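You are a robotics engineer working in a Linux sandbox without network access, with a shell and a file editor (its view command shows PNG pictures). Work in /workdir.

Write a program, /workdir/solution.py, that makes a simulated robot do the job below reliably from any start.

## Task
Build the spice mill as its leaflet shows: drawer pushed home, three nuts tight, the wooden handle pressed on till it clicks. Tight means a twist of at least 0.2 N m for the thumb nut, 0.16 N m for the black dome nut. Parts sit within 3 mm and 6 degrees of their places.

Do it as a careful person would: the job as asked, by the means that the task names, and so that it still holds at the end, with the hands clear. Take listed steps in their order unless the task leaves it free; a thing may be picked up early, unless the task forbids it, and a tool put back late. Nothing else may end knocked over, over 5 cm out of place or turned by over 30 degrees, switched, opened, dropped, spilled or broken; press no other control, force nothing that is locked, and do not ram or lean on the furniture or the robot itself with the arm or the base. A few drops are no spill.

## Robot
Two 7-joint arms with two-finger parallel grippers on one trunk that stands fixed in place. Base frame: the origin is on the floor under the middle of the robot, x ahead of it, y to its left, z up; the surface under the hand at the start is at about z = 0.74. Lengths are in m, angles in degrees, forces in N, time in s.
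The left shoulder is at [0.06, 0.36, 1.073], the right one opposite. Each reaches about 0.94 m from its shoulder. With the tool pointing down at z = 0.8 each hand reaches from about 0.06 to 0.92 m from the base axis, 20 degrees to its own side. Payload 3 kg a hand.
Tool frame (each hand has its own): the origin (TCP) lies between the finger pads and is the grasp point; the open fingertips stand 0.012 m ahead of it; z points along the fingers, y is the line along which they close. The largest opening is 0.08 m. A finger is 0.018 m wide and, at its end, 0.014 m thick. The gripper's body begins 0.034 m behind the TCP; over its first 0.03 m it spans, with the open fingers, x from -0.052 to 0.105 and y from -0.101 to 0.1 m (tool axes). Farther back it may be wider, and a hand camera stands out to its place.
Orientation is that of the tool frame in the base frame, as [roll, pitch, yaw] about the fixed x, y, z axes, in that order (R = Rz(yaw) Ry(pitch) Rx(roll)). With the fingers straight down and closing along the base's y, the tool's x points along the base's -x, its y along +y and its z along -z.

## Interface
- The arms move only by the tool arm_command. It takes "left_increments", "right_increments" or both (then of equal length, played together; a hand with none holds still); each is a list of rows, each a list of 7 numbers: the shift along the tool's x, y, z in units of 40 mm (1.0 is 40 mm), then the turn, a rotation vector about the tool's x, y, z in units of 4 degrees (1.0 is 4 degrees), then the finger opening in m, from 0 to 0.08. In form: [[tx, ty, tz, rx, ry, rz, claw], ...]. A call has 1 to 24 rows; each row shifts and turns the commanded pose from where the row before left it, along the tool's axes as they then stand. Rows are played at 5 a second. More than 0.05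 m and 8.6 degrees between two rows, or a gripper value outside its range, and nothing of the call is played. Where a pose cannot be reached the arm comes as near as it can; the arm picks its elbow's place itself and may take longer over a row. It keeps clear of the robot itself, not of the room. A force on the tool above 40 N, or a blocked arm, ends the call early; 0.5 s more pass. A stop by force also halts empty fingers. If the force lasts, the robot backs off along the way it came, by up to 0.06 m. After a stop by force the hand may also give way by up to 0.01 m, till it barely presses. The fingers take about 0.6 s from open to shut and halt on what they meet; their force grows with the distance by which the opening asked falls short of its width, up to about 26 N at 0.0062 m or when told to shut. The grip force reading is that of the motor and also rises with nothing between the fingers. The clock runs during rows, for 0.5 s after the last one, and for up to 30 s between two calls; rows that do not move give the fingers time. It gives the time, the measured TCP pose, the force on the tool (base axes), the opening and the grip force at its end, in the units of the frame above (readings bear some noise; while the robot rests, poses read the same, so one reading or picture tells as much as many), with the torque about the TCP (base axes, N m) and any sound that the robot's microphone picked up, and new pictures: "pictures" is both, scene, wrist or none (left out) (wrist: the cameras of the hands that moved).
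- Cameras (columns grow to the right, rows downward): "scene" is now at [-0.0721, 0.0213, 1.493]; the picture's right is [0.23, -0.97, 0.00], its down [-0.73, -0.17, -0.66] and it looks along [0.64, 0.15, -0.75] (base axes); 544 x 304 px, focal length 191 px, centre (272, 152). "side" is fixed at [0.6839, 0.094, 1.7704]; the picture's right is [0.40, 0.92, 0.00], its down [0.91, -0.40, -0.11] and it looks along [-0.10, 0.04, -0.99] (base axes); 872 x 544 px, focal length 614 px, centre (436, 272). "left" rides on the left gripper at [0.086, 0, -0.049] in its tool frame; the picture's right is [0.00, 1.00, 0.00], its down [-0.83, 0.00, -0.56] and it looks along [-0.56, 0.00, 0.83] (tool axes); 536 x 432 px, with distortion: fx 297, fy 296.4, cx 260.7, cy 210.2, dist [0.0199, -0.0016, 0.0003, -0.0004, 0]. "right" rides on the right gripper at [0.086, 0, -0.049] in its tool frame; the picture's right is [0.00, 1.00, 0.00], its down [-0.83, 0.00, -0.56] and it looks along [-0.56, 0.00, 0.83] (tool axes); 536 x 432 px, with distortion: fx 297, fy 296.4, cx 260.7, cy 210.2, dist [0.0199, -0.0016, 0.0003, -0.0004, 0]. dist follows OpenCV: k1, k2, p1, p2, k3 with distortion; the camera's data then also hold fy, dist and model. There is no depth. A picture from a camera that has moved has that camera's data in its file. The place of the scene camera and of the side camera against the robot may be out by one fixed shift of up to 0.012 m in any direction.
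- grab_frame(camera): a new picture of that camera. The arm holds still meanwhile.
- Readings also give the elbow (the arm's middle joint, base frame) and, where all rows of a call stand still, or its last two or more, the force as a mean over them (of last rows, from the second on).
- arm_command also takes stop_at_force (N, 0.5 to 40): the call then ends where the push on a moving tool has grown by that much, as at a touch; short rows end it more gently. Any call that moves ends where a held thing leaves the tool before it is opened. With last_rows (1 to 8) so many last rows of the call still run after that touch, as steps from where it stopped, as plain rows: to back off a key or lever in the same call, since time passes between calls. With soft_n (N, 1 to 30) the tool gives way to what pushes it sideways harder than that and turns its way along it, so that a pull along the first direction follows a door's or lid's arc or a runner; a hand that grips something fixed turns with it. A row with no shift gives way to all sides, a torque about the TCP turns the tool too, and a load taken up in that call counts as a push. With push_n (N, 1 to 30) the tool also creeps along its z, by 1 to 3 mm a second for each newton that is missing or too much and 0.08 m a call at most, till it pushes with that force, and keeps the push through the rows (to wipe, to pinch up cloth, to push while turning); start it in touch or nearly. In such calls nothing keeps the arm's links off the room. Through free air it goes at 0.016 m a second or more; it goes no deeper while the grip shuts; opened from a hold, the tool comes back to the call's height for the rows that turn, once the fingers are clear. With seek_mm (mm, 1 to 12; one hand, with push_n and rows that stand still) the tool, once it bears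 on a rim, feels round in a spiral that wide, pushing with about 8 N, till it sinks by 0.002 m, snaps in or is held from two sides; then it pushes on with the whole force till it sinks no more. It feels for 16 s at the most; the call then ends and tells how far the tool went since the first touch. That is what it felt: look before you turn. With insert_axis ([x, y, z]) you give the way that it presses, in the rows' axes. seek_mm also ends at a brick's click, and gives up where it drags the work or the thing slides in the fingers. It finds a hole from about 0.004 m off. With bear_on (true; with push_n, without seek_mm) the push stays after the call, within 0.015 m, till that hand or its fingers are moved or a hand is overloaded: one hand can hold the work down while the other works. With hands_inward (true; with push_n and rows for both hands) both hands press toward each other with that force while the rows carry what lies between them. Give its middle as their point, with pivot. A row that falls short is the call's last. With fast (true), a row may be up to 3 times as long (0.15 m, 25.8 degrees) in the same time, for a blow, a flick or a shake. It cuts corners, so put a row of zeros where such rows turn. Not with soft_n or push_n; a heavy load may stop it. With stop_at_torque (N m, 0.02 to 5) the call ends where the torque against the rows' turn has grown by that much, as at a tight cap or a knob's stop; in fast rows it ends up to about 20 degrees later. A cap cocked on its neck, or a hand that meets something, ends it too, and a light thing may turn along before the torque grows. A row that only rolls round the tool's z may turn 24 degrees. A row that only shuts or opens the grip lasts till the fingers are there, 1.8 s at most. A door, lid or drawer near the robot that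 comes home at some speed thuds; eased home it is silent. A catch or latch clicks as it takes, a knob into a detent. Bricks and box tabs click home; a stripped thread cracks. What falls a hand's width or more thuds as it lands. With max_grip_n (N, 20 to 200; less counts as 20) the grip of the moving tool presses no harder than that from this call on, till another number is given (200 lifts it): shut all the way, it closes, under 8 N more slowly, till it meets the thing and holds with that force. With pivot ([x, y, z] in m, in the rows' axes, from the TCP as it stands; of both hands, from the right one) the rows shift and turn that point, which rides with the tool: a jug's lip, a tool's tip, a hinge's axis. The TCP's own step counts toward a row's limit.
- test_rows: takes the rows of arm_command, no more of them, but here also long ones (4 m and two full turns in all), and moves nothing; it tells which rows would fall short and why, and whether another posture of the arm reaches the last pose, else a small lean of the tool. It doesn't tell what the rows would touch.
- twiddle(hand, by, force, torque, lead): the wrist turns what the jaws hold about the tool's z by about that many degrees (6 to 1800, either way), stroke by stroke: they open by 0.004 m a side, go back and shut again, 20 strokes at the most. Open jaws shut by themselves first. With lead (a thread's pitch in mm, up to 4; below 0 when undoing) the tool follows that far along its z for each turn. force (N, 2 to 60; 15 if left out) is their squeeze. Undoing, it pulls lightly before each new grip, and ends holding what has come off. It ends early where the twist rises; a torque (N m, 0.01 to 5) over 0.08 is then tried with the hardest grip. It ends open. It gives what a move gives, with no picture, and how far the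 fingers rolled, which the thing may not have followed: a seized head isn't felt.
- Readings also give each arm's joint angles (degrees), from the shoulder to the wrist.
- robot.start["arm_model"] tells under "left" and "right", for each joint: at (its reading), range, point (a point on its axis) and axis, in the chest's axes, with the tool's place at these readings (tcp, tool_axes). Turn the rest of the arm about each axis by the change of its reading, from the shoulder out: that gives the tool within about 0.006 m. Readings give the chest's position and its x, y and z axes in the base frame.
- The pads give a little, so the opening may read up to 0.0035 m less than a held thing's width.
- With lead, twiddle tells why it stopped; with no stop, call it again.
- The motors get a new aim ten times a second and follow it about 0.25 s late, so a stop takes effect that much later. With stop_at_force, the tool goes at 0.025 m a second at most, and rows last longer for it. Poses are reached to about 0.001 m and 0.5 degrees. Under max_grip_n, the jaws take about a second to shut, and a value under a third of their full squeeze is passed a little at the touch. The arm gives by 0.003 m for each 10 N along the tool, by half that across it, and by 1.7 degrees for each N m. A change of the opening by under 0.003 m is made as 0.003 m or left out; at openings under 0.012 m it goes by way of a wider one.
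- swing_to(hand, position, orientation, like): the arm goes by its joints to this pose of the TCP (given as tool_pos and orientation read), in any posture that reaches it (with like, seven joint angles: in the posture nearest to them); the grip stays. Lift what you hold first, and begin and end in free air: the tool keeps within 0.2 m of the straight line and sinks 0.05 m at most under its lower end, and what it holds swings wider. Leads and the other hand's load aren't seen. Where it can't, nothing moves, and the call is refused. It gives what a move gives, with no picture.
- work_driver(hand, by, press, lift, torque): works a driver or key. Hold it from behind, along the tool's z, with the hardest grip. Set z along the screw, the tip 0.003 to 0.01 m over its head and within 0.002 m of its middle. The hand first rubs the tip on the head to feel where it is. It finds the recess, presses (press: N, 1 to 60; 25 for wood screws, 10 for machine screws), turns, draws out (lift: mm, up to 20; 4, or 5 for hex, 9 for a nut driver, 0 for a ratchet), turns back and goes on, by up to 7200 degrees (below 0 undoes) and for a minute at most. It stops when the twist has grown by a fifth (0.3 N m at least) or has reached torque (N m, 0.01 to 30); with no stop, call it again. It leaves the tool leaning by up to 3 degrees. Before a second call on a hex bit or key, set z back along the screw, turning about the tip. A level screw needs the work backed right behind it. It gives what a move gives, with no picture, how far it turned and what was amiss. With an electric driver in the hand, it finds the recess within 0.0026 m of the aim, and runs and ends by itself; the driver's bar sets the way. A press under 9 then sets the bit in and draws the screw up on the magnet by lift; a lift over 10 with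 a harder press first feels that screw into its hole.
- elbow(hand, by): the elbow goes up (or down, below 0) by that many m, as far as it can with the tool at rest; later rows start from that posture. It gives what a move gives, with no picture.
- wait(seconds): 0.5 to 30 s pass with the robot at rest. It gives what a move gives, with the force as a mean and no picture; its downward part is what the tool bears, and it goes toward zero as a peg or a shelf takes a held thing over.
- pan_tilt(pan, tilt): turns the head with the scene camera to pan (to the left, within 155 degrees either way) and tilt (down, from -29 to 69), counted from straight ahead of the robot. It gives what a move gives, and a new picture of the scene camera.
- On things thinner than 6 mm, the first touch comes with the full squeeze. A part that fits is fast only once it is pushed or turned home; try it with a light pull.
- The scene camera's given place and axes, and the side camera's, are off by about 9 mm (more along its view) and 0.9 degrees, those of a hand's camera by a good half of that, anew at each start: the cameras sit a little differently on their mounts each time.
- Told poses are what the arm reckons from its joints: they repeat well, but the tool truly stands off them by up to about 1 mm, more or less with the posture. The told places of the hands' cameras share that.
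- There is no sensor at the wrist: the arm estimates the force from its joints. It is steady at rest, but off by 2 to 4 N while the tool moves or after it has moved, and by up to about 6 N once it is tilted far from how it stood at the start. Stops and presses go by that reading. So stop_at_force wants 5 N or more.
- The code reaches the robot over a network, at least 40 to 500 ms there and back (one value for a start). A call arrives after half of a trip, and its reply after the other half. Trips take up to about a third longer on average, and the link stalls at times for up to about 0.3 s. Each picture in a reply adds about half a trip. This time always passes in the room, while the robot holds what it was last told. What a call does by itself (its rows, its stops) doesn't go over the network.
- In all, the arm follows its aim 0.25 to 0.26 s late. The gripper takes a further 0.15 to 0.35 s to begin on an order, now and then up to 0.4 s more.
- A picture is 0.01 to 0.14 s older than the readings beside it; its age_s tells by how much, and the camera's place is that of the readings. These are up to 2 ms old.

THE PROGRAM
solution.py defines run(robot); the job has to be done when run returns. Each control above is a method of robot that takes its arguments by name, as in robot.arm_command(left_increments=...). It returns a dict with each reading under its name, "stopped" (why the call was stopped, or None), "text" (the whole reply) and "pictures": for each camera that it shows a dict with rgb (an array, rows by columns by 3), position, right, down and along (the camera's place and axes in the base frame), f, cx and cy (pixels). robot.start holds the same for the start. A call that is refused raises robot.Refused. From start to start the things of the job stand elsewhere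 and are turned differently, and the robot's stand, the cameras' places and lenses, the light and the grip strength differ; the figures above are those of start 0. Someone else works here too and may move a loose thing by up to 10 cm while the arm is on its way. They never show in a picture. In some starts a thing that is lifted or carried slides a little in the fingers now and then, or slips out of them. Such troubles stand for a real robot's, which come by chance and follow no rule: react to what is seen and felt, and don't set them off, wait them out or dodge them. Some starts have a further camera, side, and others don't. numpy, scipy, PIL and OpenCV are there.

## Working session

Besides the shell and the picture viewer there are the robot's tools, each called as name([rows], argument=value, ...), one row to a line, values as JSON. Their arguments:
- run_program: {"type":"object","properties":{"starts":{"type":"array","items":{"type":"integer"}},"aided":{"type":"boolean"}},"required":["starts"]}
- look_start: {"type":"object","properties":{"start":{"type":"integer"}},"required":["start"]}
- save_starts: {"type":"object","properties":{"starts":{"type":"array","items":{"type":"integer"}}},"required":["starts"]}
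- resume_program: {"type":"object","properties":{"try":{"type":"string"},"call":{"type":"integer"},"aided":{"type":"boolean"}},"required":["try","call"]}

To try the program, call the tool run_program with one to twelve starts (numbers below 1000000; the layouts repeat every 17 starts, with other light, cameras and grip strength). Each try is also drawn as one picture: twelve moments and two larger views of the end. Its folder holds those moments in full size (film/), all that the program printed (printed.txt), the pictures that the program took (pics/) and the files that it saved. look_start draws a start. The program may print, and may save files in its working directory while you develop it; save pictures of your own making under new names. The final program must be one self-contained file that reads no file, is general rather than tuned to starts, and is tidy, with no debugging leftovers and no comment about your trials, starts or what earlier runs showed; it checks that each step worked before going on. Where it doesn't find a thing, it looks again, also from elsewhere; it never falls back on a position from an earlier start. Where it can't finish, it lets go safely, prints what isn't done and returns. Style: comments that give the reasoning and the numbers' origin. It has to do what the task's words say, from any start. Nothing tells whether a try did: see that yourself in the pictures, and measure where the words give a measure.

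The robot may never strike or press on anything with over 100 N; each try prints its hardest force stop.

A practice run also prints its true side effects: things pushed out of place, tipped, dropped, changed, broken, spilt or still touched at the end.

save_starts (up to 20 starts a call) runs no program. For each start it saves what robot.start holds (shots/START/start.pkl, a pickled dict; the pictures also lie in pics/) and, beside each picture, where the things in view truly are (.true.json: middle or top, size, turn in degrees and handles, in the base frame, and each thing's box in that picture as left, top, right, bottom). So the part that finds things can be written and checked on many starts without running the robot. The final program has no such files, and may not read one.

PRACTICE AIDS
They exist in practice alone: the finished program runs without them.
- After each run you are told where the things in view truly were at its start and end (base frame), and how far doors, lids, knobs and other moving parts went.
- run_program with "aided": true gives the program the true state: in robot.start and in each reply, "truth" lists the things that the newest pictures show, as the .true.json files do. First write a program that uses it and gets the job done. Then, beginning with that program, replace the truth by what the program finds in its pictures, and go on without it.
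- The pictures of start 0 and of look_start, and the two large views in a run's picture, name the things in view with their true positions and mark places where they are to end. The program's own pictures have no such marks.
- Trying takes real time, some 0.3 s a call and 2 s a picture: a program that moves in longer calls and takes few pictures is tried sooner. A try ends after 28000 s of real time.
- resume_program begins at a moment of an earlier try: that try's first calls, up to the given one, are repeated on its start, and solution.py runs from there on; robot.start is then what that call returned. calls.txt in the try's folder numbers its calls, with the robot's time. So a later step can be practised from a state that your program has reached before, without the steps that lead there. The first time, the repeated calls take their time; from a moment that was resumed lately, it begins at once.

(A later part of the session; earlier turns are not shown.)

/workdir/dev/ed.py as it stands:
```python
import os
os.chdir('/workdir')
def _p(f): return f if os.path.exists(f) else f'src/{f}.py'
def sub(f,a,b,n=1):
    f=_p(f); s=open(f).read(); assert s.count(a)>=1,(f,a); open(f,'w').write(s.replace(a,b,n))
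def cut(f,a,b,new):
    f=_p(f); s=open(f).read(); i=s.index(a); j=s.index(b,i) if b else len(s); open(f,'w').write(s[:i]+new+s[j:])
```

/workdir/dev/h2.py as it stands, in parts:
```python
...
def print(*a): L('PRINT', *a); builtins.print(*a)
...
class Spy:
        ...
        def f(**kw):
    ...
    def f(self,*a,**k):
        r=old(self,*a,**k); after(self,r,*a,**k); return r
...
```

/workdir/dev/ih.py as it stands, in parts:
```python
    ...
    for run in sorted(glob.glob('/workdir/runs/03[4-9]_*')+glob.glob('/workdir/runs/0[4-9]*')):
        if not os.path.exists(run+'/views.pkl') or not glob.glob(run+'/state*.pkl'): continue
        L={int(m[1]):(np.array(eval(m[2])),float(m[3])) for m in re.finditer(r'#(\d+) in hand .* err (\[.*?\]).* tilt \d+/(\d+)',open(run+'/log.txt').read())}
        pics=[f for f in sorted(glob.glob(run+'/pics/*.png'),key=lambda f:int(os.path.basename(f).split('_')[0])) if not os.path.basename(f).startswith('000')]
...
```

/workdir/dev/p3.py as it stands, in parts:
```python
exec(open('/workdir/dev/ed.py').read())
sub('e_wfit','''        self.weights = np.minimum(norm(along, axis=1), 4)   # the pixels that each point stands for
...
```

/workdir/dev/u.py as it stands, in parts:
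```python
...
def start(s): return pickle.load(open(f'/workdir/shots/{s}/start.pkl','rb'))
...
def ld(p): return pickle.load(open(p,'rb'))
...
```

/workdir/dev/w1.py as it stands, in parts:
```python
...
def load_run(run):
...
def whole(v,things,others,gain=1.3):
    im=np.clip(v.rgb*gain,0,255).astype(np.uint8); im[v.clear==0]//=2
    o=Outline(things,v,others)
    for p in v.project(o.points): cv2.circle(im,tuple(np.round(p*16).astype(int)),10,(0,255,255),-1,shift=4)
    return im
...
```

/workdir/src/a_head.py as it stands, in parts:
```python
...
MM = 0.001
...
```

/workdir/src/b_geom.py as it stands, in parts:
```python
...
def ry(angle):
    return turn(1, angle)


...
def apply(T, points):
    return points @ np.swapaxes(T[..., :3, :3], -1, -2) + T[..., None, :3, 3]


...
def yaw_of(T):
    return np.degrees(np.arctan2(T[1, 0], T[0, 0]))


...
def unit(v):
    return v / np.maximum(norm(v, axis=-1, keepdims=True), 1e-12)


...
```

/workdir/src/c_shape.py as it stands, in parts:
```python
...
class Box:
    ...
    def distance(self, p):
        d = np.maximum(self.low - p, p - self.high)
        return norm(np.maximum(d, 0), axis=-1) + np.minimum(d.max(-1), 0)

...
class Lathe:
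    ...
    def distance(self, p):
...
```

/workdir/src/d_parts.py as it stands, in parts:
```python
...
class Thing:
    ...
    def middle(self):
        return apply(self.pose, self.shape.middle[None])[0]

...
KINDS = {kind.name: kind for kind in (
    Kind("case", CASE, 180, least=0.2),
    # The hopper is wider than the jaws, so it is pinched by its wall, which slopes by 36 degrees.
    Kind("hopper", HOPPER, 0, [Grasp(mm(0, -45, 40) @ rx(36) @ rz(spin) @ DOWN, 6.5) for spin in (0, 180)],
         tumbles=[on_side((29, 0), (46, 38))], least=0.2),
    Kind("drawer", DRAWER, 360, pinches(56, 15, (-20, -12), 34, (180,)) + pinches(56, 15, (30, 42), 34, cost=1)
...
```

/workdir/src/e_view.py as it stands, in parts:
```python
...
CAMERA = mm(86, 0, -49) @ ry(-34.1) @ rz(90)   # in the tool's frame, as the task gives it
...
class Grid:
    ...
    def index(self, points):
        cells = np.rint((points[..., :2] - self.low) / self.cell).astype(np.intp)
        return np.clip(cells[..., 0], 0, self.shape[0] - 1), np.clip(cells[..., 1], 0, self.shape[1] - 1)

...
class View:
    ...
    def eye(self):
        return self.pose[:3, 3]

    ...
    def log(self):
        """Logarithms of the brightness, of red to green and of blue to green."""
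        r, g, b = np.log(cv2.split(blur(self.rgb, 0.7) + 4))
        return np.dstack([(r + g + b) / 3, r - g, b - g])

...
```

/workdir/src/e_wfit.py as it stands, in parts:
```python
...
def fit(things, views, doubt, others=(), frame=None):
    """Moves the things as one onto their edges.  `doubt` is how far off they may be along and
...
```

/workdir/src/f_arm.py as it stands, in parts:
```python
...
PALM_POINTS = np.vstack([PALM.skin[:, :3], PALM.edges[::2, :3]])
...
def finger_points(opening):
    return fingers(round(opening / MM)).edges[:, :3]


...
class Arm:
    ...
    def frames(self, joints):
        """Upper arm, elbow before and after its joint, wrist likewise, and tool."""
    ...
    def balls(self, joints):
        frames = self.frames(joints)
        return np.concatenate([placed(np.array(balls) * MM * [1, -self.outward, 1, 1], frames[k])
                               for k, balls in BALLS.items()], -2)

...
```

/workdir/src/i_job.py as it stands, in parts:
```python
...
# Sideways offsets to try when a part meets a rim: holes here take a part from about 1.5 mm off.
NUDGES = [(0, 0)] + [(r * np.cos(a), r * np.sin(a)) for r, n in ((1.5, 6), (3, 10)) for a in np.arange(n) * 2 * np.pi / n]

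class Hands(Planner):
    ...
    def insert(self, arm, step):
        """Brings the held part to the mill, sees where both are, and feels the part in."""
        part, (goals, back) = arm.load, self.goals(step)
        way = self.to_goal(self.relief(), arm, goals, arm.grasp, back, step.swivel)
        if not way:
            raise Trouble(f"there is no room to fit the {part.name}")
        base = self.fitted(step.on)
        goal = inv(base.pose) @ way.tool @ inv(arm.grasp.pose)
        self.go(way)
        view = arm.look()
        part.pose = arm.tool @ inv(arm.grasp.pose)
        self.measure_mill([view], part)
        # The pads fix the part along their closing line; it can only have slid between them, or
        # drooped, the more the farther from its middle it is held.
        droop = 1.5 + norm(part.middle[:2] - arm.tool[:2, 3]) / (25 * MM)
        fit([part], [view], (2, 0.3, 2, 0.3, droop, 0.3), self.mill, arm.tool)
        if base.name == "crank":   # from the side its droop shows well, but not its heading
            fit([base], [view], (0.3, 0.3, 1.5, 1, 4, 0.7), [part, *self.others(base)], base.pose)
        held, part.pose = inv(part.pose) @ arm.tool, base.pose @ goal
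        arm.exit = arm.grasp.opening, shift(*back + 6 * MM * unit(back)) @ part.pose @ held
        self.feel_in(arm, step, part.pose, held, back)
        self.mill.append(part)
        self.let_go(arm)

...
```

View /workdir/pics/w1.png

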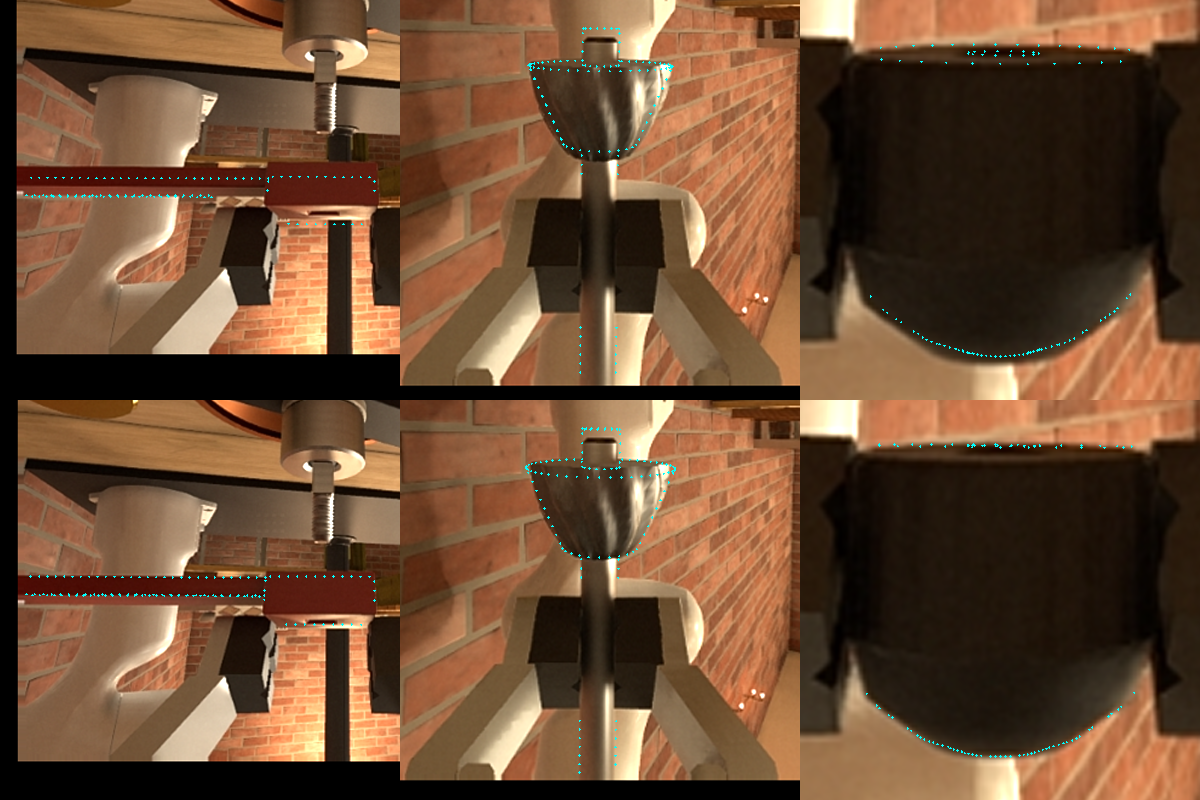

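```bash
cd /workdir && for r in runs/02[89]_start* runs/03[3-9]_start* runs/04[0-4]_start*; do awk -v r=$(basename $r) '/took/ {p=$3; l=$6} /in hand/ {print p, l, r, $0}' $r/log.txt 2>/dev/null; done | sed 's/ in hand//; s/_start/s/; s/  */ /g' | python3 -c "
import sys,re
n=0
for l in sys.stdin:
    v=re.findall(r'\[(.*?)\]',l); a=eval(v[0]); b=eval(v[1]); n+=1
    if max(map(abs,a))>2.2 or abs(b[1])>3: print(l.strip())
print(n)"; grep -n "nut\|ring\|bar" runs/044_start26/log.txt | grep "in hand\|measure case" | head -0; grep -A3 "took \(ring\|bar\|nut\)" runs/044_start26/log.txt | cut -c1-130;  grep -A3 "took handle" runs/044_start20/log.txt | cut -c1-130; grep -A3 "took nut" runs/044_start{18,24}/log.txt | cut -c18-150
```

```text
nut 0 033s15 #387 [-1.8, -0.0, -2.5] [-0.0, -1.0, 0.0] ev 0.19 err [-68.8, 105.4, 23.1] tilt 1/0
crank 6 034s27 #253 [2.5, 0.1, 0.9] [-0.1, 1.8, 0.2] ev 0.45 err [3.2, 2.7, -0.5] yaw 0.1 tilt 2/9
crank 20 035s10 #505 [0.6, 0.0, 6.9] [-0.5, 5.5, 0.0] ev 0.54 err [0.0, 1.3, 0.6] yaw -0.2 tilt 5/5
crank 15 038s5 #430 [1.1, 0.2, 0.9] [-0.1, -3.9, 0.0] ev 0.64 err [-0.1, 1.0, -1.1] yaw 0.2 tilt 4/4
crank 15 039s5 #430 [1.0, 0.2, 0.5] [-0.3, -3.8, 0.2] ev 0.66 err [-0.3, 0.4, -0.6] yaw 0.3 tilt 4/4
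spindle 40 043s6 #217 [1.6, 0.1, -2.8] [-0.1, 2.8, 0.1] ev 0.17 err [3.4, -1.5, -3.3] tilt 3/0
nut 0 043s6 #432 [-2.2, -0.0, 3.9] [0.0, 0.7, 0.0] ev 0.22 err [0.5, 0.8, -3.7] tilt 1/180
crank 0 043s6 #502 [-1.6, -0.1, 0.1] [0.0, 3.4, 0.0] ev 0.69 err [1.4, 0.1, -0.3] yaw 0.5 tilt 3/4
dome 50 043s6 #669 [3.8, 0.0, -2.2] [0.0, -2.7, -0.0] ev 0.72 err [4.5, -0.8, -0.6] tilt 3/0
drawer 20 044s28 #71 [-1.5, 0.0, 2.2] [0.0, 4.6, -0.0] ev 0.19 err [-0.5, 1.5, -3.9] yaw 0.3 tilt 4/0
drawer 20 044s28 #192 [-2.2, 0.1, 1.1] [0.3, 4.7, 0.0] ev 0.22 err [-0.7, 1.3, -4.5] yaw -0.5 tilt 5/0
drawer 20 044s28 #372 [-1.7, 0.2, 0.8] [0.2, 4.6, 0.0] ev 0.21 err [-0.8, 1.1, -4.3] yaw -0.1 tilt 5/0
217
  #90 took ring right lean 0 width 45.4 cost 0.3
   #94 measure casex2 1v edge 0.59 col 0.58 ok err [1.0, 1.1, -0.2] yaw -0.1 tilt 0/0
   #94 in hand [-0.5, -0.3, 1.2] [0.2, -0.7, 0.0] ev 0.37 err [-0.1, 0.8, -0.8] tilt 1/0
    #96 feel short 7.9
--
  #156 took bar right lean 15 width 21.8 cost 0.4
   #159 measure casex5 1v edge 0.73 col 0.72 ok err [0.1, -1.8, -0.5] yaw 0.1 tilt 0/0
   #159 in hand [-1.2, -0.4, 1.0] [-0.1, 0.2, 0.5] ev 0.66 err [0.5, -0.6, -1.1] yaw 0.2 tilt 0/0
    #161 feel short 19.8
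--
  #221 took nut left lean 0 width 26.2 cost 0.2
   #224 measure casex6 1v edge 0.50 col 0.52 ok err [-1.1, -2.8, -0.3] yaw 0.1 tilt 0/0
   #224 in hand [0.1, -0.4, 0.3] [0.1, 0.8, -0.0] ev 0.53 err [-1.5, -1.1, -0.5] tilt 1/0
    #226 feel short 7.7
--
  #281 took nut left lean 15 width 25.6 cost 0.1
   #284 measure casex7 1v edge 0.54 col 0.52 ok err [-1.8, -1.7, -1.0] yaw -0.0 tilt 0/0
   #284 in hand [0.3, -0.3, 0.6] [0.0, 0.4, -0.0] ev 0.32 err [-1.1, -0.4, -0.7] tilt 1/1
    #286 feel short 2.8
  #395 took handle left lean 26 width 26.4 cost 0.7
   #399 measure casex12 1v edge 0.49 col 0.65 ok err [3.8, 1.6, 1.3] yaw 0.3 tilt 0/0
   #399 in hand [0.6, 0.1, -0.6] [0.0, -0.0, -0.0] ev 0.14 err [1.0, 0.4, -0.6] tilt 1/1
    #401 feel short 12.3
log.txt:  #177 took nut left lean 0 width 25.6 cost 0.2
log.txt-   #180 measure casex6 1v edge 0.57 col 0.47 ok err [0.2, -0.5, -0.1] yaw -0.3 tilt 0/0
log.txt-   #180 in hand [-0.6, -0.0, 0.1] [0.0, 1.2, -0.0] ev 0.59 err [-0.6, -0.2, -0.9] tilt 1/0
log.txt-    #182 feel short 6.4

log.txt:  #214 took nut left lean 0 width 25.6 cost 0.3
log.txt-   #218 measure casex7 1v edge 0.64 col 0.45 ok err [0.5, 0.6, -0.1] yaw 0.2 tilt 0/0
log.txt-   #218 in hand [-0.4, -0.1, -1.0] [0.0, -0.4, 0.0] ev 0.33 err [-0.1, 0.5, 0.1] tilt 0/0
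log.txt-    #220 feel short 2.0

log.txt:  #162 took nut left lean 0 width 25.9 cost 0.0
log.txt-   #165 measure casex6 1v edge 0.61 col 0.67 ok err [1.5, 0.4, -0.8] yaw -0.5 tilt 0/0
log.txt-   #165 in hand [0.1, -0.0, -0.7] [0.0, 1.1, -0.0] ev 0.58 err [0.1, -0.2, 1.0] tilt 1/0
log.txt-    #167 feel short 3.2

log.txt:  #187 took nut left lean 0 width 26.3 cost 0.0
log.txt-   #190 measure casex7 1v edge 0.66 col 0.38 ok err [0.3, -2.0, -0.7] yaw 0.5 tilt 0/0
log.txt-   #190 in hand [0.4, -0.1, -0.9] [-0.0, 0.2, 0.0] ev 0.55 err [0.3, -0.0, 0.6] tilt 0/0
log.txt-    #192 feel short 8.5
```

```bash
cd /workdir/dev && for X in 1.0 0.5; do cat > ih_new.py <<E
def infit(v,t,others,tool):
    droop = 1.5 + norm(t.middle[:2] - tool[:2, 3]) / (25 * MM); side=v.eye[2]-t.middle[2]<.03
    fit([t],[v],(.3,.3,2,.3,.3,.3) if side else ($X,.3,2,.3,droop,.3),others,tool)
E
python3 ih.py | grep -v "390 nut"; done; rm ih_new.py
```

```text
034s17 407 washer lean 0 [-3.3 -0.6 -1.1] [-2.9 -0.6 -0.4] tilt 1/0
034s27 253 crank lean 37 [1.4 2.4 1.8] [ 0.3  1.8 -0.6] tilt 1/9
034s32 114 drawer lean 20 [ 0.3  2.9 -1.1] [0.2 2.3 0.5] tilt 0/0
035s10 109 spindle lean 0 [ 2.  -1.1 -1.5] [ 2.1 -1.2 -1. ] tilt 1/0
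035s10 505 crank lean 15 [0.5 0.5 3.6] [-0.3  1.5 -1. ] tilt 0/5
043s6 217 spindle lean 58 [ 0.8  0.1 -3.2] [ 2.6 -1.  -1.6] tilt 0/0
043s6 432 nut lean 0 [1.5 2.6 0.2] [ 1.6  2.8 -1.2] tilt 2/180
drawer 20 rms xy0 xy z0 z tilt [1.54 1.26 1.01 0.65 0.51]
ring 18 rms xy0 xy z0 z tilt [0.99 0.99 0.98 0.82 0.86]
spindle 15 rms xy0 xy z0 z tilt [1.13 1.32 1.38 0.8  0.86]
hopper 14 rms xy0 xy z0 z tilt [0.89 0.66 0.48 0.65 0.38]
bar 14 rms xy0 xy z0 z tilt [1.16 0.95 0.83 1.16 0.43]
nut 26 rms xy0 xy z0 z tilt [56.81 56.82 26.9  26.72 34.92]
washer 13 rms xy0 xy z0 z tilt [1.33 1.18 0.77 0.47 1.05]
collar 13 rms xy0 xy z0 z tilt [1.22 1.11 0.93 0.56 0.59]
crank 15 rms xy0 xy z0 z tilt [1.21 1.07 1.78 0.87 2.58]
dome 12 rms xy0 xy z0 z tilt [1.01 0.92 0.81 0.42 0.42]
handle 10 rms xy0 xy z0 z tilt [1.11 1.11 0.74 0.46 0.49]
034s17 407 washer lean 0 [-3.3 -0.6 -1.1] [-3.4 -0.6 -0.1] tilt 2/0
034s27 253 crank lean 37 [1.4 2.4 1.8] [ 0.3  1.8 -0.6] tilt 1/9
034s32 114 drawer lean 20 [ 0.3  2.9 -1.1] [0.2 2.3 0.5] tilt 0/0
035s0 220 nut lean 15 [-2.3  0.9 -0.9] [-2.4  0.7 -0.6] tilt 1/0
035s10 109 spindle lean 0 [ 2.  -1.1 -1.5] [ 2.2 -1.2 -1.1] tilt 1/0
035s10 505 crank lean 15 [0.5 0.5 3.6] [-0.3  1.5 -1. ] tilt 0/5
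043s6 217 spindle lean 58 [ 0.8  0.1 -3.2] [ 2.6 -1.  -1.6] tilt 0/0
043s6 432 nut lean 0 [1.5 2.6 0.2] [ 1.5  2.5 -1.5] tilt 2/180
drawer 20 rms xy0 xy z0 z tilt [1.54 1.27 1.01 0.64 0.52]
ring 18 rms xy0 xy z0 z tilt [0.99 0.95 0.98 0.73 0.84]
spindle 15 rms xy0 xy z0 z tilt [1.13 1.35 1.38 0.8  0.87]
hopper 14 rms xy0 xy z0 z tilt [0.89 0.77 0.48 0.73 0.45]
bar 14 rms xy0 xy z0 z tilt [1.16 0.96 0.83 1.07 0.43]
nut 26 rms xy0 xy z0 z tilt [56.81 56.83 26.9  26.73 34.91]
washer 13 rms xy0 xy z0 z tilt [1.33 1.3  0.77 0.53 1.17]
collar 13 rms xy0 xy z0 z tilt [1.22 1.15 0.93 0.54 0.59]
crank 15 rms xy0 xy z0 z tilt [1.21 1.07 1.78 0.88 2.57]
dome 12 rms xy0 xy z0 z tilt [1.01 0.96 0.81 0.33 0.5 ]
handle 10 rms xy0 xy z0 z tilt [1.11 1.15 0.74 0.44 0.5 ]
```

```bash
cd /workdir/dev && for X in 1 0.5; do cat > ih_new.py <<E
def infit(v,t,others,tool):
    droop = 1.5 + norm(t.middle[:2] - tool[:2, 3]) / (25 * MM); side=v.eye[2]-t.middle[2]<.03
    fit([t],[v],(.4 if side else 2,.3,2,.3,droop*($X if side else 1),.3),others,tool@ry(30))
E
python3 ih.py | grep -v "390 nut" | grep -v "^\(ring\|hopper\|bar\|nut\|washer\|collar\)"; done; rm ih_new.py; python3 -c "
exec(open('lib.py').read()); print(ry(30)[:3,0], unit(CAMERA[:3,3]))"
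```

```text
034s17 407 washer lean 0 [-3.3 -0.6 -1.1] [-2.2 -0.6 -0.9] tilt 1/0
034s27 253 crank lean 37 [1.4 2.4 1.8] [ 1.8  2.3 -0.6] tilt 2/9
034s32 114 drawer lean 20 [ 0.3  2.9 -1.1] [0.2 2.9 0.5] tilt 0/0
034s32 416 collar lean 15 [ 0.2  0.4 -0.5] [-0.1  0.4 -0.9] tilt 3/1
035s10 109 spindle lean 0 [ 2.  -1.1 -1.5] [ 2.2 -1.2 -1.2] tilt 1/0
035s9 68 drawer lean 20 [ 1.9  1.2 -0.9] [ 2.   1.2 -0.5] tilt 0/0
043s6 217 spindle lean 58 [ 0.8  0.1 -3.2] [ 1.2 -0.1 -2.9] tilt 5/0
043s6 432 nut lean 0 [1.5 2.6 0.2] [ 0.5  0.8 -3.7] tilt 1/180
drawer 20 rms xy0 xy z0 z tilt [1.54 1.34 1.01 0.66 0.53]
spindle 15 rms xy0 xy z0 z tilt [1.13 1.15 1.38 1.06 1.45]
crank 15 rms xy0 xy z0 z tilt [1.21 1.24 1.78 0.85 1.92]
dome 12 rms xy0 xy z0 z tilt [1.01 0.83 0.81 0.48 0.71]
handle 10 rms xy0 xy z0 z tilt [1.11 1.08 0.74 0.55 0.7 ]
034s17 407 washer lean 0 [-3.3 -0.6 -1.1] [-2.2 -0.6 -0.9] tilt 1/0
034s27 253 crank lean 37 [1.4 2.4 1.8] [ 1.8  2.3 -0.6] tilt 2/9
034s32 114 drawer lean 20 [ 0.3  2.9 -1.1] [0.2 2.9 0.5] tilt 0/0
034s32 416 collar lean 15 [ 0.2  0.4 -0.5] [-0.1  0.4 -0.9] tilt 3/1
035s10 109 spindle lean 0 [ 2.  -1.1 -1.5] [ 2.2 -1.2 -1.2] tilt 1/0
035s9 68 drawer lean 20 [ 1.9  1.2 -0.9] [ 2.   1.2 -0.5] tilt 0/0
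043s6 432 nut lean 0 [1.5 2.6 0.2] [ 0.5  0.8 -3.7] tilt 1/180
drawer 20 rms xy0 xy z0 z tilt [1.54 1.34 1.01 0.66 0.53]
spindle 15 rms xy0 xy z0 z tilt [1.13 1.17 1.38 0.84 0.86]
crank 15 rms xy0 xy z0 z tilt [1.21 1.24 1.78 0.84 1.98]
dome 12 rms xy0 xy z0 z tilt [1.01 0.84 0.81 0.47 0.46]
handle 10 rms xy0 xy z0 z tilt [1.11 1.03 0.74 0.49 0.5 ]
[ 0.8660254  0.        -0.5      ] [ 0.86886419  0.         -0.49505053]
```

```bash
cd /workdir/dev && cat > p4.py <<'E'
exec(open('/workdir/dev/ed.py').read())
sub('i_job','''        # The pads fix the part along their closing line; it can only have slid between them, or
        # drooped, the more the farther from its middle it is held.
        droop = 1.5 + norm(part.middle[:2] - arm.tool[:2, 3]) / (25 * MM)
        fit([part], [view], (2, 0.3, 2, 0.3, droop, 0.3), self.mill, arm.tool)
''','''        # The pads fix the part along their closing line; it can only have slid between them, or drooped, the more the
        # farther from its middle it is held.  A view from the side tells little along the line of sight, which is x here.
        droop = 1.5 + norm(part.middle[:2] - arm.tool[:2, 3]) / (25 * MM)
        trust = 1 if view.eye[2] > part.middle[2] + 0.03 else 0.35
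        fit([part], [view], (2 * trust, 0.3, 2, 0.3, droop * trust, 0.3), self.mill, arm.tool @ ry(30))
''')
sub('i_job','((1.5, 6), (3, 10))','((1.5, 6), (3, 10), (4.5, 14))')
E
python3 p4.py; cat > st1.py <<'E'
exec(open('lib.py').read()); import re
rows=[]
for run in sorted(glob.glob('/workdir/runs/03[45]_*')+glob.glob('/workdir/runs/04[1-9]*')):
    if not os.path.exists(run+'/views.pkl'): continue
    txt=open(run+'/log.txt').read()
    H={int(m[1]):np.array(eval(m[2])) for m in re.finditer(r'#(\d+) in hand .* err (\[.*?\])',txt)}
    C={int(m[1]):np.array(eval(m[2])) for m in re.finditer(r'#(\d+) measure casex\d+ 1v .* ok err (\[.*?\])',txt)}
    V=ld(run+'/views.pkl'); hist=[]
    for n,side,P,things,T0,x in V:
        if things[0][0]=='case' and n in C:
            est=things[0][1][:2,3]*1e3; true=est-C[n][:2]
            hist=[h for h in hist if norm(h[2]-true)<6]
            hist.append((side,est,true,P,C[n][2]))
            if n in H and abs(H[n]).max()<8:
                name=[e[3][0][0] for e in V if e[0]==n][1]
                tl=re.findall(r'#(\d+) feel short (\S+)',txt[txt.index(f'#{n} in hand'):].split('measure')[0])
                rows.append((os.path.basename(run),n,name,list(hist),H[n],len(tl)))
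pickle.dump(rows,open('/tmp/rows.pkl','wb'))
def rep(tag,f):
    d=np.array([f(h)-h[-1][2]-e[:2] for _,_,_,h,e,_ in rows]); r=norm(d,axis=1); print(tag,len(r),f'rms {np.sqrt((r**2).mean()):.2f} >1.3: {(r>1.3).mean():.2f} >2: {(r>2).mean():.2f} max {r.max():.1f}'); return r
r=rep('single',lambda h:h[-1][1]); rep('true',lambda h:h[-1][2])
def filt(h,a,same):
    m=None
    for s,est,*_ in h:
        if s==h[-1][0] or not same: m=est if m is None else m+a*(est-m)
    return m
for a in(.6,.4,.25):
    for same in 1,0: rep(f'a={a} same={same}',lambda h:filt(h,a,same))
n=np.array([x[5] for x in rows])
for lo,hi in((0,.8),(.8,1.3),(1.3,2),(2,9)): k=(r>=lo)&(r<hi); print(lo,hi,k.sum(),'share with >1 feel',(n[k]>1).mean().round(2))
E
python3 st1.py
```

```text
single 154 rms 1.33 >1.3: 0.24 >2: 0.08 max 6.5
true 154 rms 1.23 >1.3: 0.27 >2: 0.06 max 4.6
a=0.6 same=1 154 rms 1.21 >1.3: 0.19 >2: 0.08 max 4.3
a=0.6 same=0 154 rms 1.26 >1.3: 0.21 >2: 0.08 max 6.0
a=0.4 same=1 154 rms 1.22 >1.3: 0.21 >2: 0.09 max 4.2
a=0.4 same=0 154 rms 1.30 >1.3: 0.23 >2: 0.08 max 5.4
a=0.25 same=1 154 rms 1.27 >1.3: 0.23 >2: 0.11 max 4.1
a=0.25 same=0 154 rms 1.35 >1.3: 0.24 >2: 0.11 max 4.6
0 0.8 63 share with >1 feel 0.22
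0.8 1.3 54 share with >1 feel 0.22
1.3 2 24 share with >1 feel 0.08
2 9 13 share with >1 feel 0.77
```

```bash
cd /workdir && awk '/== .* crank/ {p=1} /== .* handle/ {p=0} p' runs/044_start26/log.txt | cut -c1-170; cat dev/tr.py
```

```text
== #332 t=955 crank
  #340 examined crank err [0.1, -0.2, 0.0] yaw 0.4 tilt 41/42 heading -120
   #343 measure crankx1 1v edge 0.79 col 0.61 ok err [-0.0, -0.7, -0.1] yaw 0.0 tilt 42/42
  #347 took crank right lean 6 width 24.6 cost 0.7
    #351 feel short 3.5
   #354 measure crankx1 1v edge 0.73 col 0.86 ok err [0.4, -0.1, 0.0] yaw -0.4 tilt 0/0
  #354 set down
  #366 examined crank err [0.1, -0.9, 0.0] yaw -0.7 tilt 0/0 heading 90
   #370 measure crankx1 1v edge 0.79 col 0.76 ok err [0.3, 0.3, 0.0] yaw -0.4 tilt 0/0
  #374 took crank right lean 15 width 23.4 cost 0.8
   #378 measure casex10 1v edge 0.61 col 0.63 ok err [0.6, 0.3, -1.6] yaw 0.3 tilt 0/0
   #378 in hand [-1.2, -0.2, -0.2] [-0.0, 0.3, 0.1] ev 0.58 err [0.7, 0.8, -1.3] yaw 0.2 tilt 0/0
    #381 feel short 9.9
    #383 feel short 8.2
    #387 feel short 10.2
    #389 feel short 9.9
    #393 feel short 10.8
    #395 feel short 3.1
   #399 measure casex11 1v edge 0.53 col 0.59 ok err [0.8, -0.7, -1.3] yaw 0.1 tilt 0/0
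   #399 measure crankx1 1v edge 0.71 col 0.91 ok err [0.2, 0.8, -0.3] yaw -0.5 tilt 3/7
   inspect crank [-1.1, -0.8, 0.2]
   #400 measure casex11 1v edge 0.67 col 0.69 ok err [0.8, -0.6, -1.5] yaw 0.1 tilt 0/0
   #400 measure crankx1 1v edge 0.74 col 0.91 ok err [0.2, 0.8, -1.4] yaw -0.5 tilt 5/7
   crank 35.4 d-s 22 s-c 0 c-m 36
== #400 t=1133 dome
   #404 measure domex1 1v edge 0.75 col 0.74 ok err [-0.8, -0.5, 0.0] tilt 0/0
    #406 feel short 2.9
    #407 feel short 2.8
PRINT Attempt 1 at the dome failed: the fingers met something on their way to the dome.
   #455 measure casex11 5v edge 0.59 col 0.60 ok err [-0.0, -1.3, -1.5] yaw 0.2 tilt 0/0
  #455 survey missing [] [0.54  0.106] -90
== #455 t=1210 dome
  #468 examined dome err [-0.1, 0.3, 0.0] tilt 0/0 heading 0
   #471 measure domex1 1v edge 0.77 col 0.81 ok err [-0.6, -0.4, 0.0] tilt 0/0
    #473 arm_command left [-0.5, -0.7, 0.9] stopped in row 14 (left hand): the force on the tool passed its limit at 40 N (the readings are from after the  
    #473 feel short 2.9
    #474 feel short 2.5
PRINT Attempt 2 at the dome failed: the fingers met something on their way to the dome.
   #521 measure casex11 5v edge 0.61 col 0.58 ok err [-0.2, -1.4, -1.5] yaw 0.1 tilt 0/0
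  #521 survey missing [] [0.54  0.106] -90
== #521 t=1318 dome
  #536 examined dome err [0.4, 0.1, 0.0] tilt 0/0 heading 0
   #539 measure domex1 1v edge 0.77 col 0.72 ok err [-0.6, -0.3, 0.0] tilt 0/0
    #541 feel short 2.6
    #542 feel short 2.3
  #544 took dome left lean 0 width 25.0 cost 0.7
   #548 measure casex11 1v edge 0.56 col 0.63 ok err [0.3, -1.1, -1.1] yaw -0.0 tilt 0/0
   #548 in hand [0.8, -0.5, 2.1] [0.1, 0.2, -0.0] ev 0.70 err [-0.2, -0.6, -0.2] tilt 0/1
    #550 feel short 3.3
   #553 measure casex12 1v edge 0.63 col 0.63 ok err [0.0, -0.8, -1.0] yaw -0.2 tilt 0/0
   #553 measure domex1 1v edge 0.75 col 0.85 ok err [0.0, -1.0, -0.2] tilt 0/0
   inspect dome [0.1, 0.0, 6.7]
   #554 measure casex12 1v edge 0.63 col 0.64 ok err [-0.0, -1.0, -1.1] yaw -0.2 tilt 0/0
   #554 measure crankx1 1v edge 0.62 col 0.78 ok err [-0.6, -0.9, -1.5] yaw -0.8 tilt 6/7
   crank 35.4 d-s 99 s-c -1 c-m 36
   #562 measure casex12 1v edge 0.58 col 0.62 ok err [0.4, -1.1, -1.2] yaw -0.0 tilt 0/0
   #562 measure domex1 1v edge 0.78 col 0.87 ok err [0.1, -1.3, 0.0] tilt 0/0
   inspect dome [0.2, -0.3, 7.3]
    #565 twiddle left [-0.3, 0.0, -0.3] None  1080.0
    #566 twiddle left [-1.9, -0.1, 1.1] None  960.0
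    #572 wrench 2040 -0.01 [8, 14, 20, 129, -8, 38, -14]
    #573 wrench 2052 -0.01 [7, 14, 21, 129, -9, 38, -25]
    #574 wrench 2064 -0.01 [5, 14, 22, 129, -9, 38, -36]
    #575 wrench 2076 -0.01 [4, 14, 24, 129, -10, 38, -48]
    #576 wrench 2088 -0.01 [2, 14, 26, 129, -10, 38, -60]
    #577 wrench 2100 -0.01 [1, 15, 27, 129, -11, 38, -71]
    #578 wrench 2112 -0.01 [-1, 15, 29, 129, -12, 38, -83]
    #579 wrench 2124 -0.02 [-2, 15, 30, 129, -13, 38, -94]
    #580 wrench 2136 -0.01 [-3, 15, 31, 129, -13, 38, -98]
    #581 wrench 2140 -0.03 [-5, 16, 32, 129, -14, 39, -109]
    #582 wrench 2152 -0.01 [-5, 16, 33, 129, -14, 38, -113]
    #583 wrench 2156 -0.02 [-7, 16, 35, 129, -15, 39, -124]
    #584 wrench 2168 -0.04 [-8, 16, 35, 129, -16, 38, -128]
    #585 wrench 2172 -0.1 [-8, 16, 36, 129, -16, 39, -132]
    #586 wrench 2176 -0.13 [-9, 16, 36, 129, -16, 39, -135]
    #587 wrench 2180 -0.17 [-9, 16, 37, 129, -16, 38, -139]
    #588 wrench 2184 -0.21 [-10, 16, 38, 129, -17, 39, -143]
    #589 wrench 2188 0.0 [-8, 16, 36, 129, -16, 39, -134]
   #592 measure casex12 1v edge 0.52 col 0.48 ok err [-0.2, -0.4, -0.9] yaw 0.1 tilt 0/0
   #592 measure domex1 1v edge 0.78 col 0.75 ok err [-1.1, -0.2, -0.1] tilt 0/0
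   inspect dome [-0.2, 0.1, 0.8]
import sys,glob,pickle,numpy as np
d=glob.glob(f'/workdir/runs/{sys.argv[1]}*')[0]; a,b=int(sys.argv[2]),int(sys.argv[3])
for n,k,h,q,p,e,f,like,st in pickle.load(open(d+'/trace.pkl','rb')):
    if a<=n<=b: print(n,k[:5],h[0],np.round(q).astype(int).tolist(),np.round(p,3).tolist(),'elbow',np.round(e,3).tolist(),f,(st or '')[:50])
```

```bash
cd /workdir/dev && python3 tr.py 044_start26 403 409; python3 tr.py 044_start26 470 476; python3 tr.py 044_start26 538 544; cat > c1.py <<'E'
exec(open('/workdir/dev/w1.py').read().split("if __name__")[0])
R=load_run('044_start26'); st=ld('/workdir/runs/044_start26/state10.pkl'); TR={t[0]:t for t in ld('/workdir/runs/044_start26/trace.pkl')}
class Rb: start=start(9)
A=Arm(Rb,'left'); A.shoulder=st['arms'][0][4]
T=[Thing(KINDS[n],P) for n,P in st['things']+st['mill']]
for n in 407,474,542:
    q=np.array(TR[n][3]); tool=A.frames(q)[-1]; print(n,tool[:3,3].round(4),round(yaw_of(tool)))
    for t in T:
        for nm,pts in('palm',PALM_POINTS),('fing',finger_points(.035)):
            d=t.shape.distance(apply(inv(t.pose)@tool,pts)); 
            if d.min()<.02: print('  ',t.name,nm,round(d.min()*1e3,1),(pts[d.argmin()]*1e3).round())
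        b=A.balls(q); d=t.shape.distance(apply(inv(t.pose),b[:,:3]),.2)-b[:,3]
        if d.min()<.03: print('  ',t.name,'ball',d.argmin(),round(d.min()*1e3,1))
ims=[whole(v,things,others) for n,v,things,others,T0 in R if n in(404,471,539)]
cv2.imwrite('/workdir/pics/w1.png',np.hstack(ims)[...,::-1])
E
python3 c1.py
```

```text
403 arm_c l [16, 8, 7, 153, -3, 19, -4] [0.439, 0.192, 0.83] elbow [0.178, 0.316, 1.374] [-1.1, 0.4, 1.7] 
405 arm_c l [20, 15, 3, 152, -3, 13, -4] [0.439, 0.192, 0.795] elbow [0.209, 0.301, 1.358] [-0.3, 1.2, 0.8] 
406 arm_c l [21, 22, 2, 151, -5, 7, -3] [0.439, 0.192, 0.758] elbow [0.241, 0.288, 1.335] [-2.8, 0.7, 1.3] stopped in row 15 (left hand): the force on the to
407 arm_c l [22, 22, 1, 151, -5, 7, -2] [0.439, 0.192, 0.758] elbow [0.241, 0.286, 1.335] [-2.1, 2.4, 7.1] 
408 arm_c l [19, 9, 5, 153, -2, 19, -5] [0.438, 0.191, 0.827] elbow [0.18, 0.312, 1.373] [-2.1, 0.1, -0.4] 
409 swing l [7, -17, -7, 142, 8, 80, 19] [0.405, 0.331, 1.028] elbow [0.046, 0.371, 1.399] [-1.8, 0.1, 0.6] 
470 arm_c l [21, 8, 3, 153, -1, 19, 24] [0.44, 0.192, 0.83] elbow [0.176, 0.311, 1.374] [-1.7, 0.8, -0.4] 
472 arm_c l [22, 15, 2, 153, -2, 12, 26] [0.438, 0.192, 0.795] elbow [0.208, 0.299, 1.358] [-0.5, 1.3, -0.5] 
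473 arm_c l [22, 22, 1, 151, -3, 7, 26] [0.439, 0.192, 0.758] elbow [0.24, 0.285, 1.335] [-0.5, -0.7, 0.9] stopped in row 14 (left hand): the force on the to
474 arm_c l [22, 22, 1, 151, -3, 6, 26] [0.439, 0.192, 0.758] elbow [0.241, 0.285, 1.335] [-0.6, 0.7, 8.5] 
475 arm_c l [21, 8, 3, 153, -2, 19, 25] [0.439, 0.191, 0.828] elbow [0.178, 0.31, 1.373] [0.0, 0.7, 0.3] 
476 swing l [6, -21, -1, 145, 4, 82, 9] [0.376, 0.315, 1.028] elbow [0.023, 0.366, 1.397] [-1.5, -0.7, 1.7] 
538 arm_c l [21, 8, 2, 153, -1, 18, -6] [0.44, 0.193, 0.83] elbow [0.177, 0.311, 1.374] [-1.7, 0.6, 1.3] 
540 arm_c l [22, 15, 2, 153, -2, 13, -5] [0.438, 0.191, 0.795] elbow [0.207, 0.298, 1.358] [-0.9, 0.2, 0.9] 
541 arm_c l [23, 22, 0, 151, -3, 6, -4] [0.438, 0.192, 0.758] elbow [0.239, 0.283, 1.335] [-1.4, 0.6, 2.1] stopped in row 15 (left hand): the force on the to
542 arm_c l [23, 22, 0, 151, -3, 6, -4] [0.439, 0.192, 0.757] elbow [0.24, 0.283, 1.334] [-3.7, 1.6, 6.9] 
543 arm_c l [22, 22, 1, 151, -2, 6, -4] [0.439, 0.191, 0.758] elbow [0.241, 0.285, 1.334] [-3.9, 1.8, 7.5] 
544 arm_c l [21, 19, 2, 152, -2, 10, -5] [0.439, 0.191, 0.775] elbow [0.226, 0.292, 1.346] [-1.7, 1.4, -0.7] 
407 [0.4388 0.1925 0.7572] 150
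   dome fing 4.9 [ -2. -18.  12.]
   case palm 10.1 [-46.  16. -55.]
474 [0.439  0.191  0.7575] -180
   dome fing 3.4 [ 2. 18. 12.]
   case palm 10.6 [-52. -13. -55.]
542 [0.4388 0.1916 0.7569] 150
   dome fing 4.2 [ 2. 18. 12.]
   case palm 10.3 [-46.  16. -55.]
```

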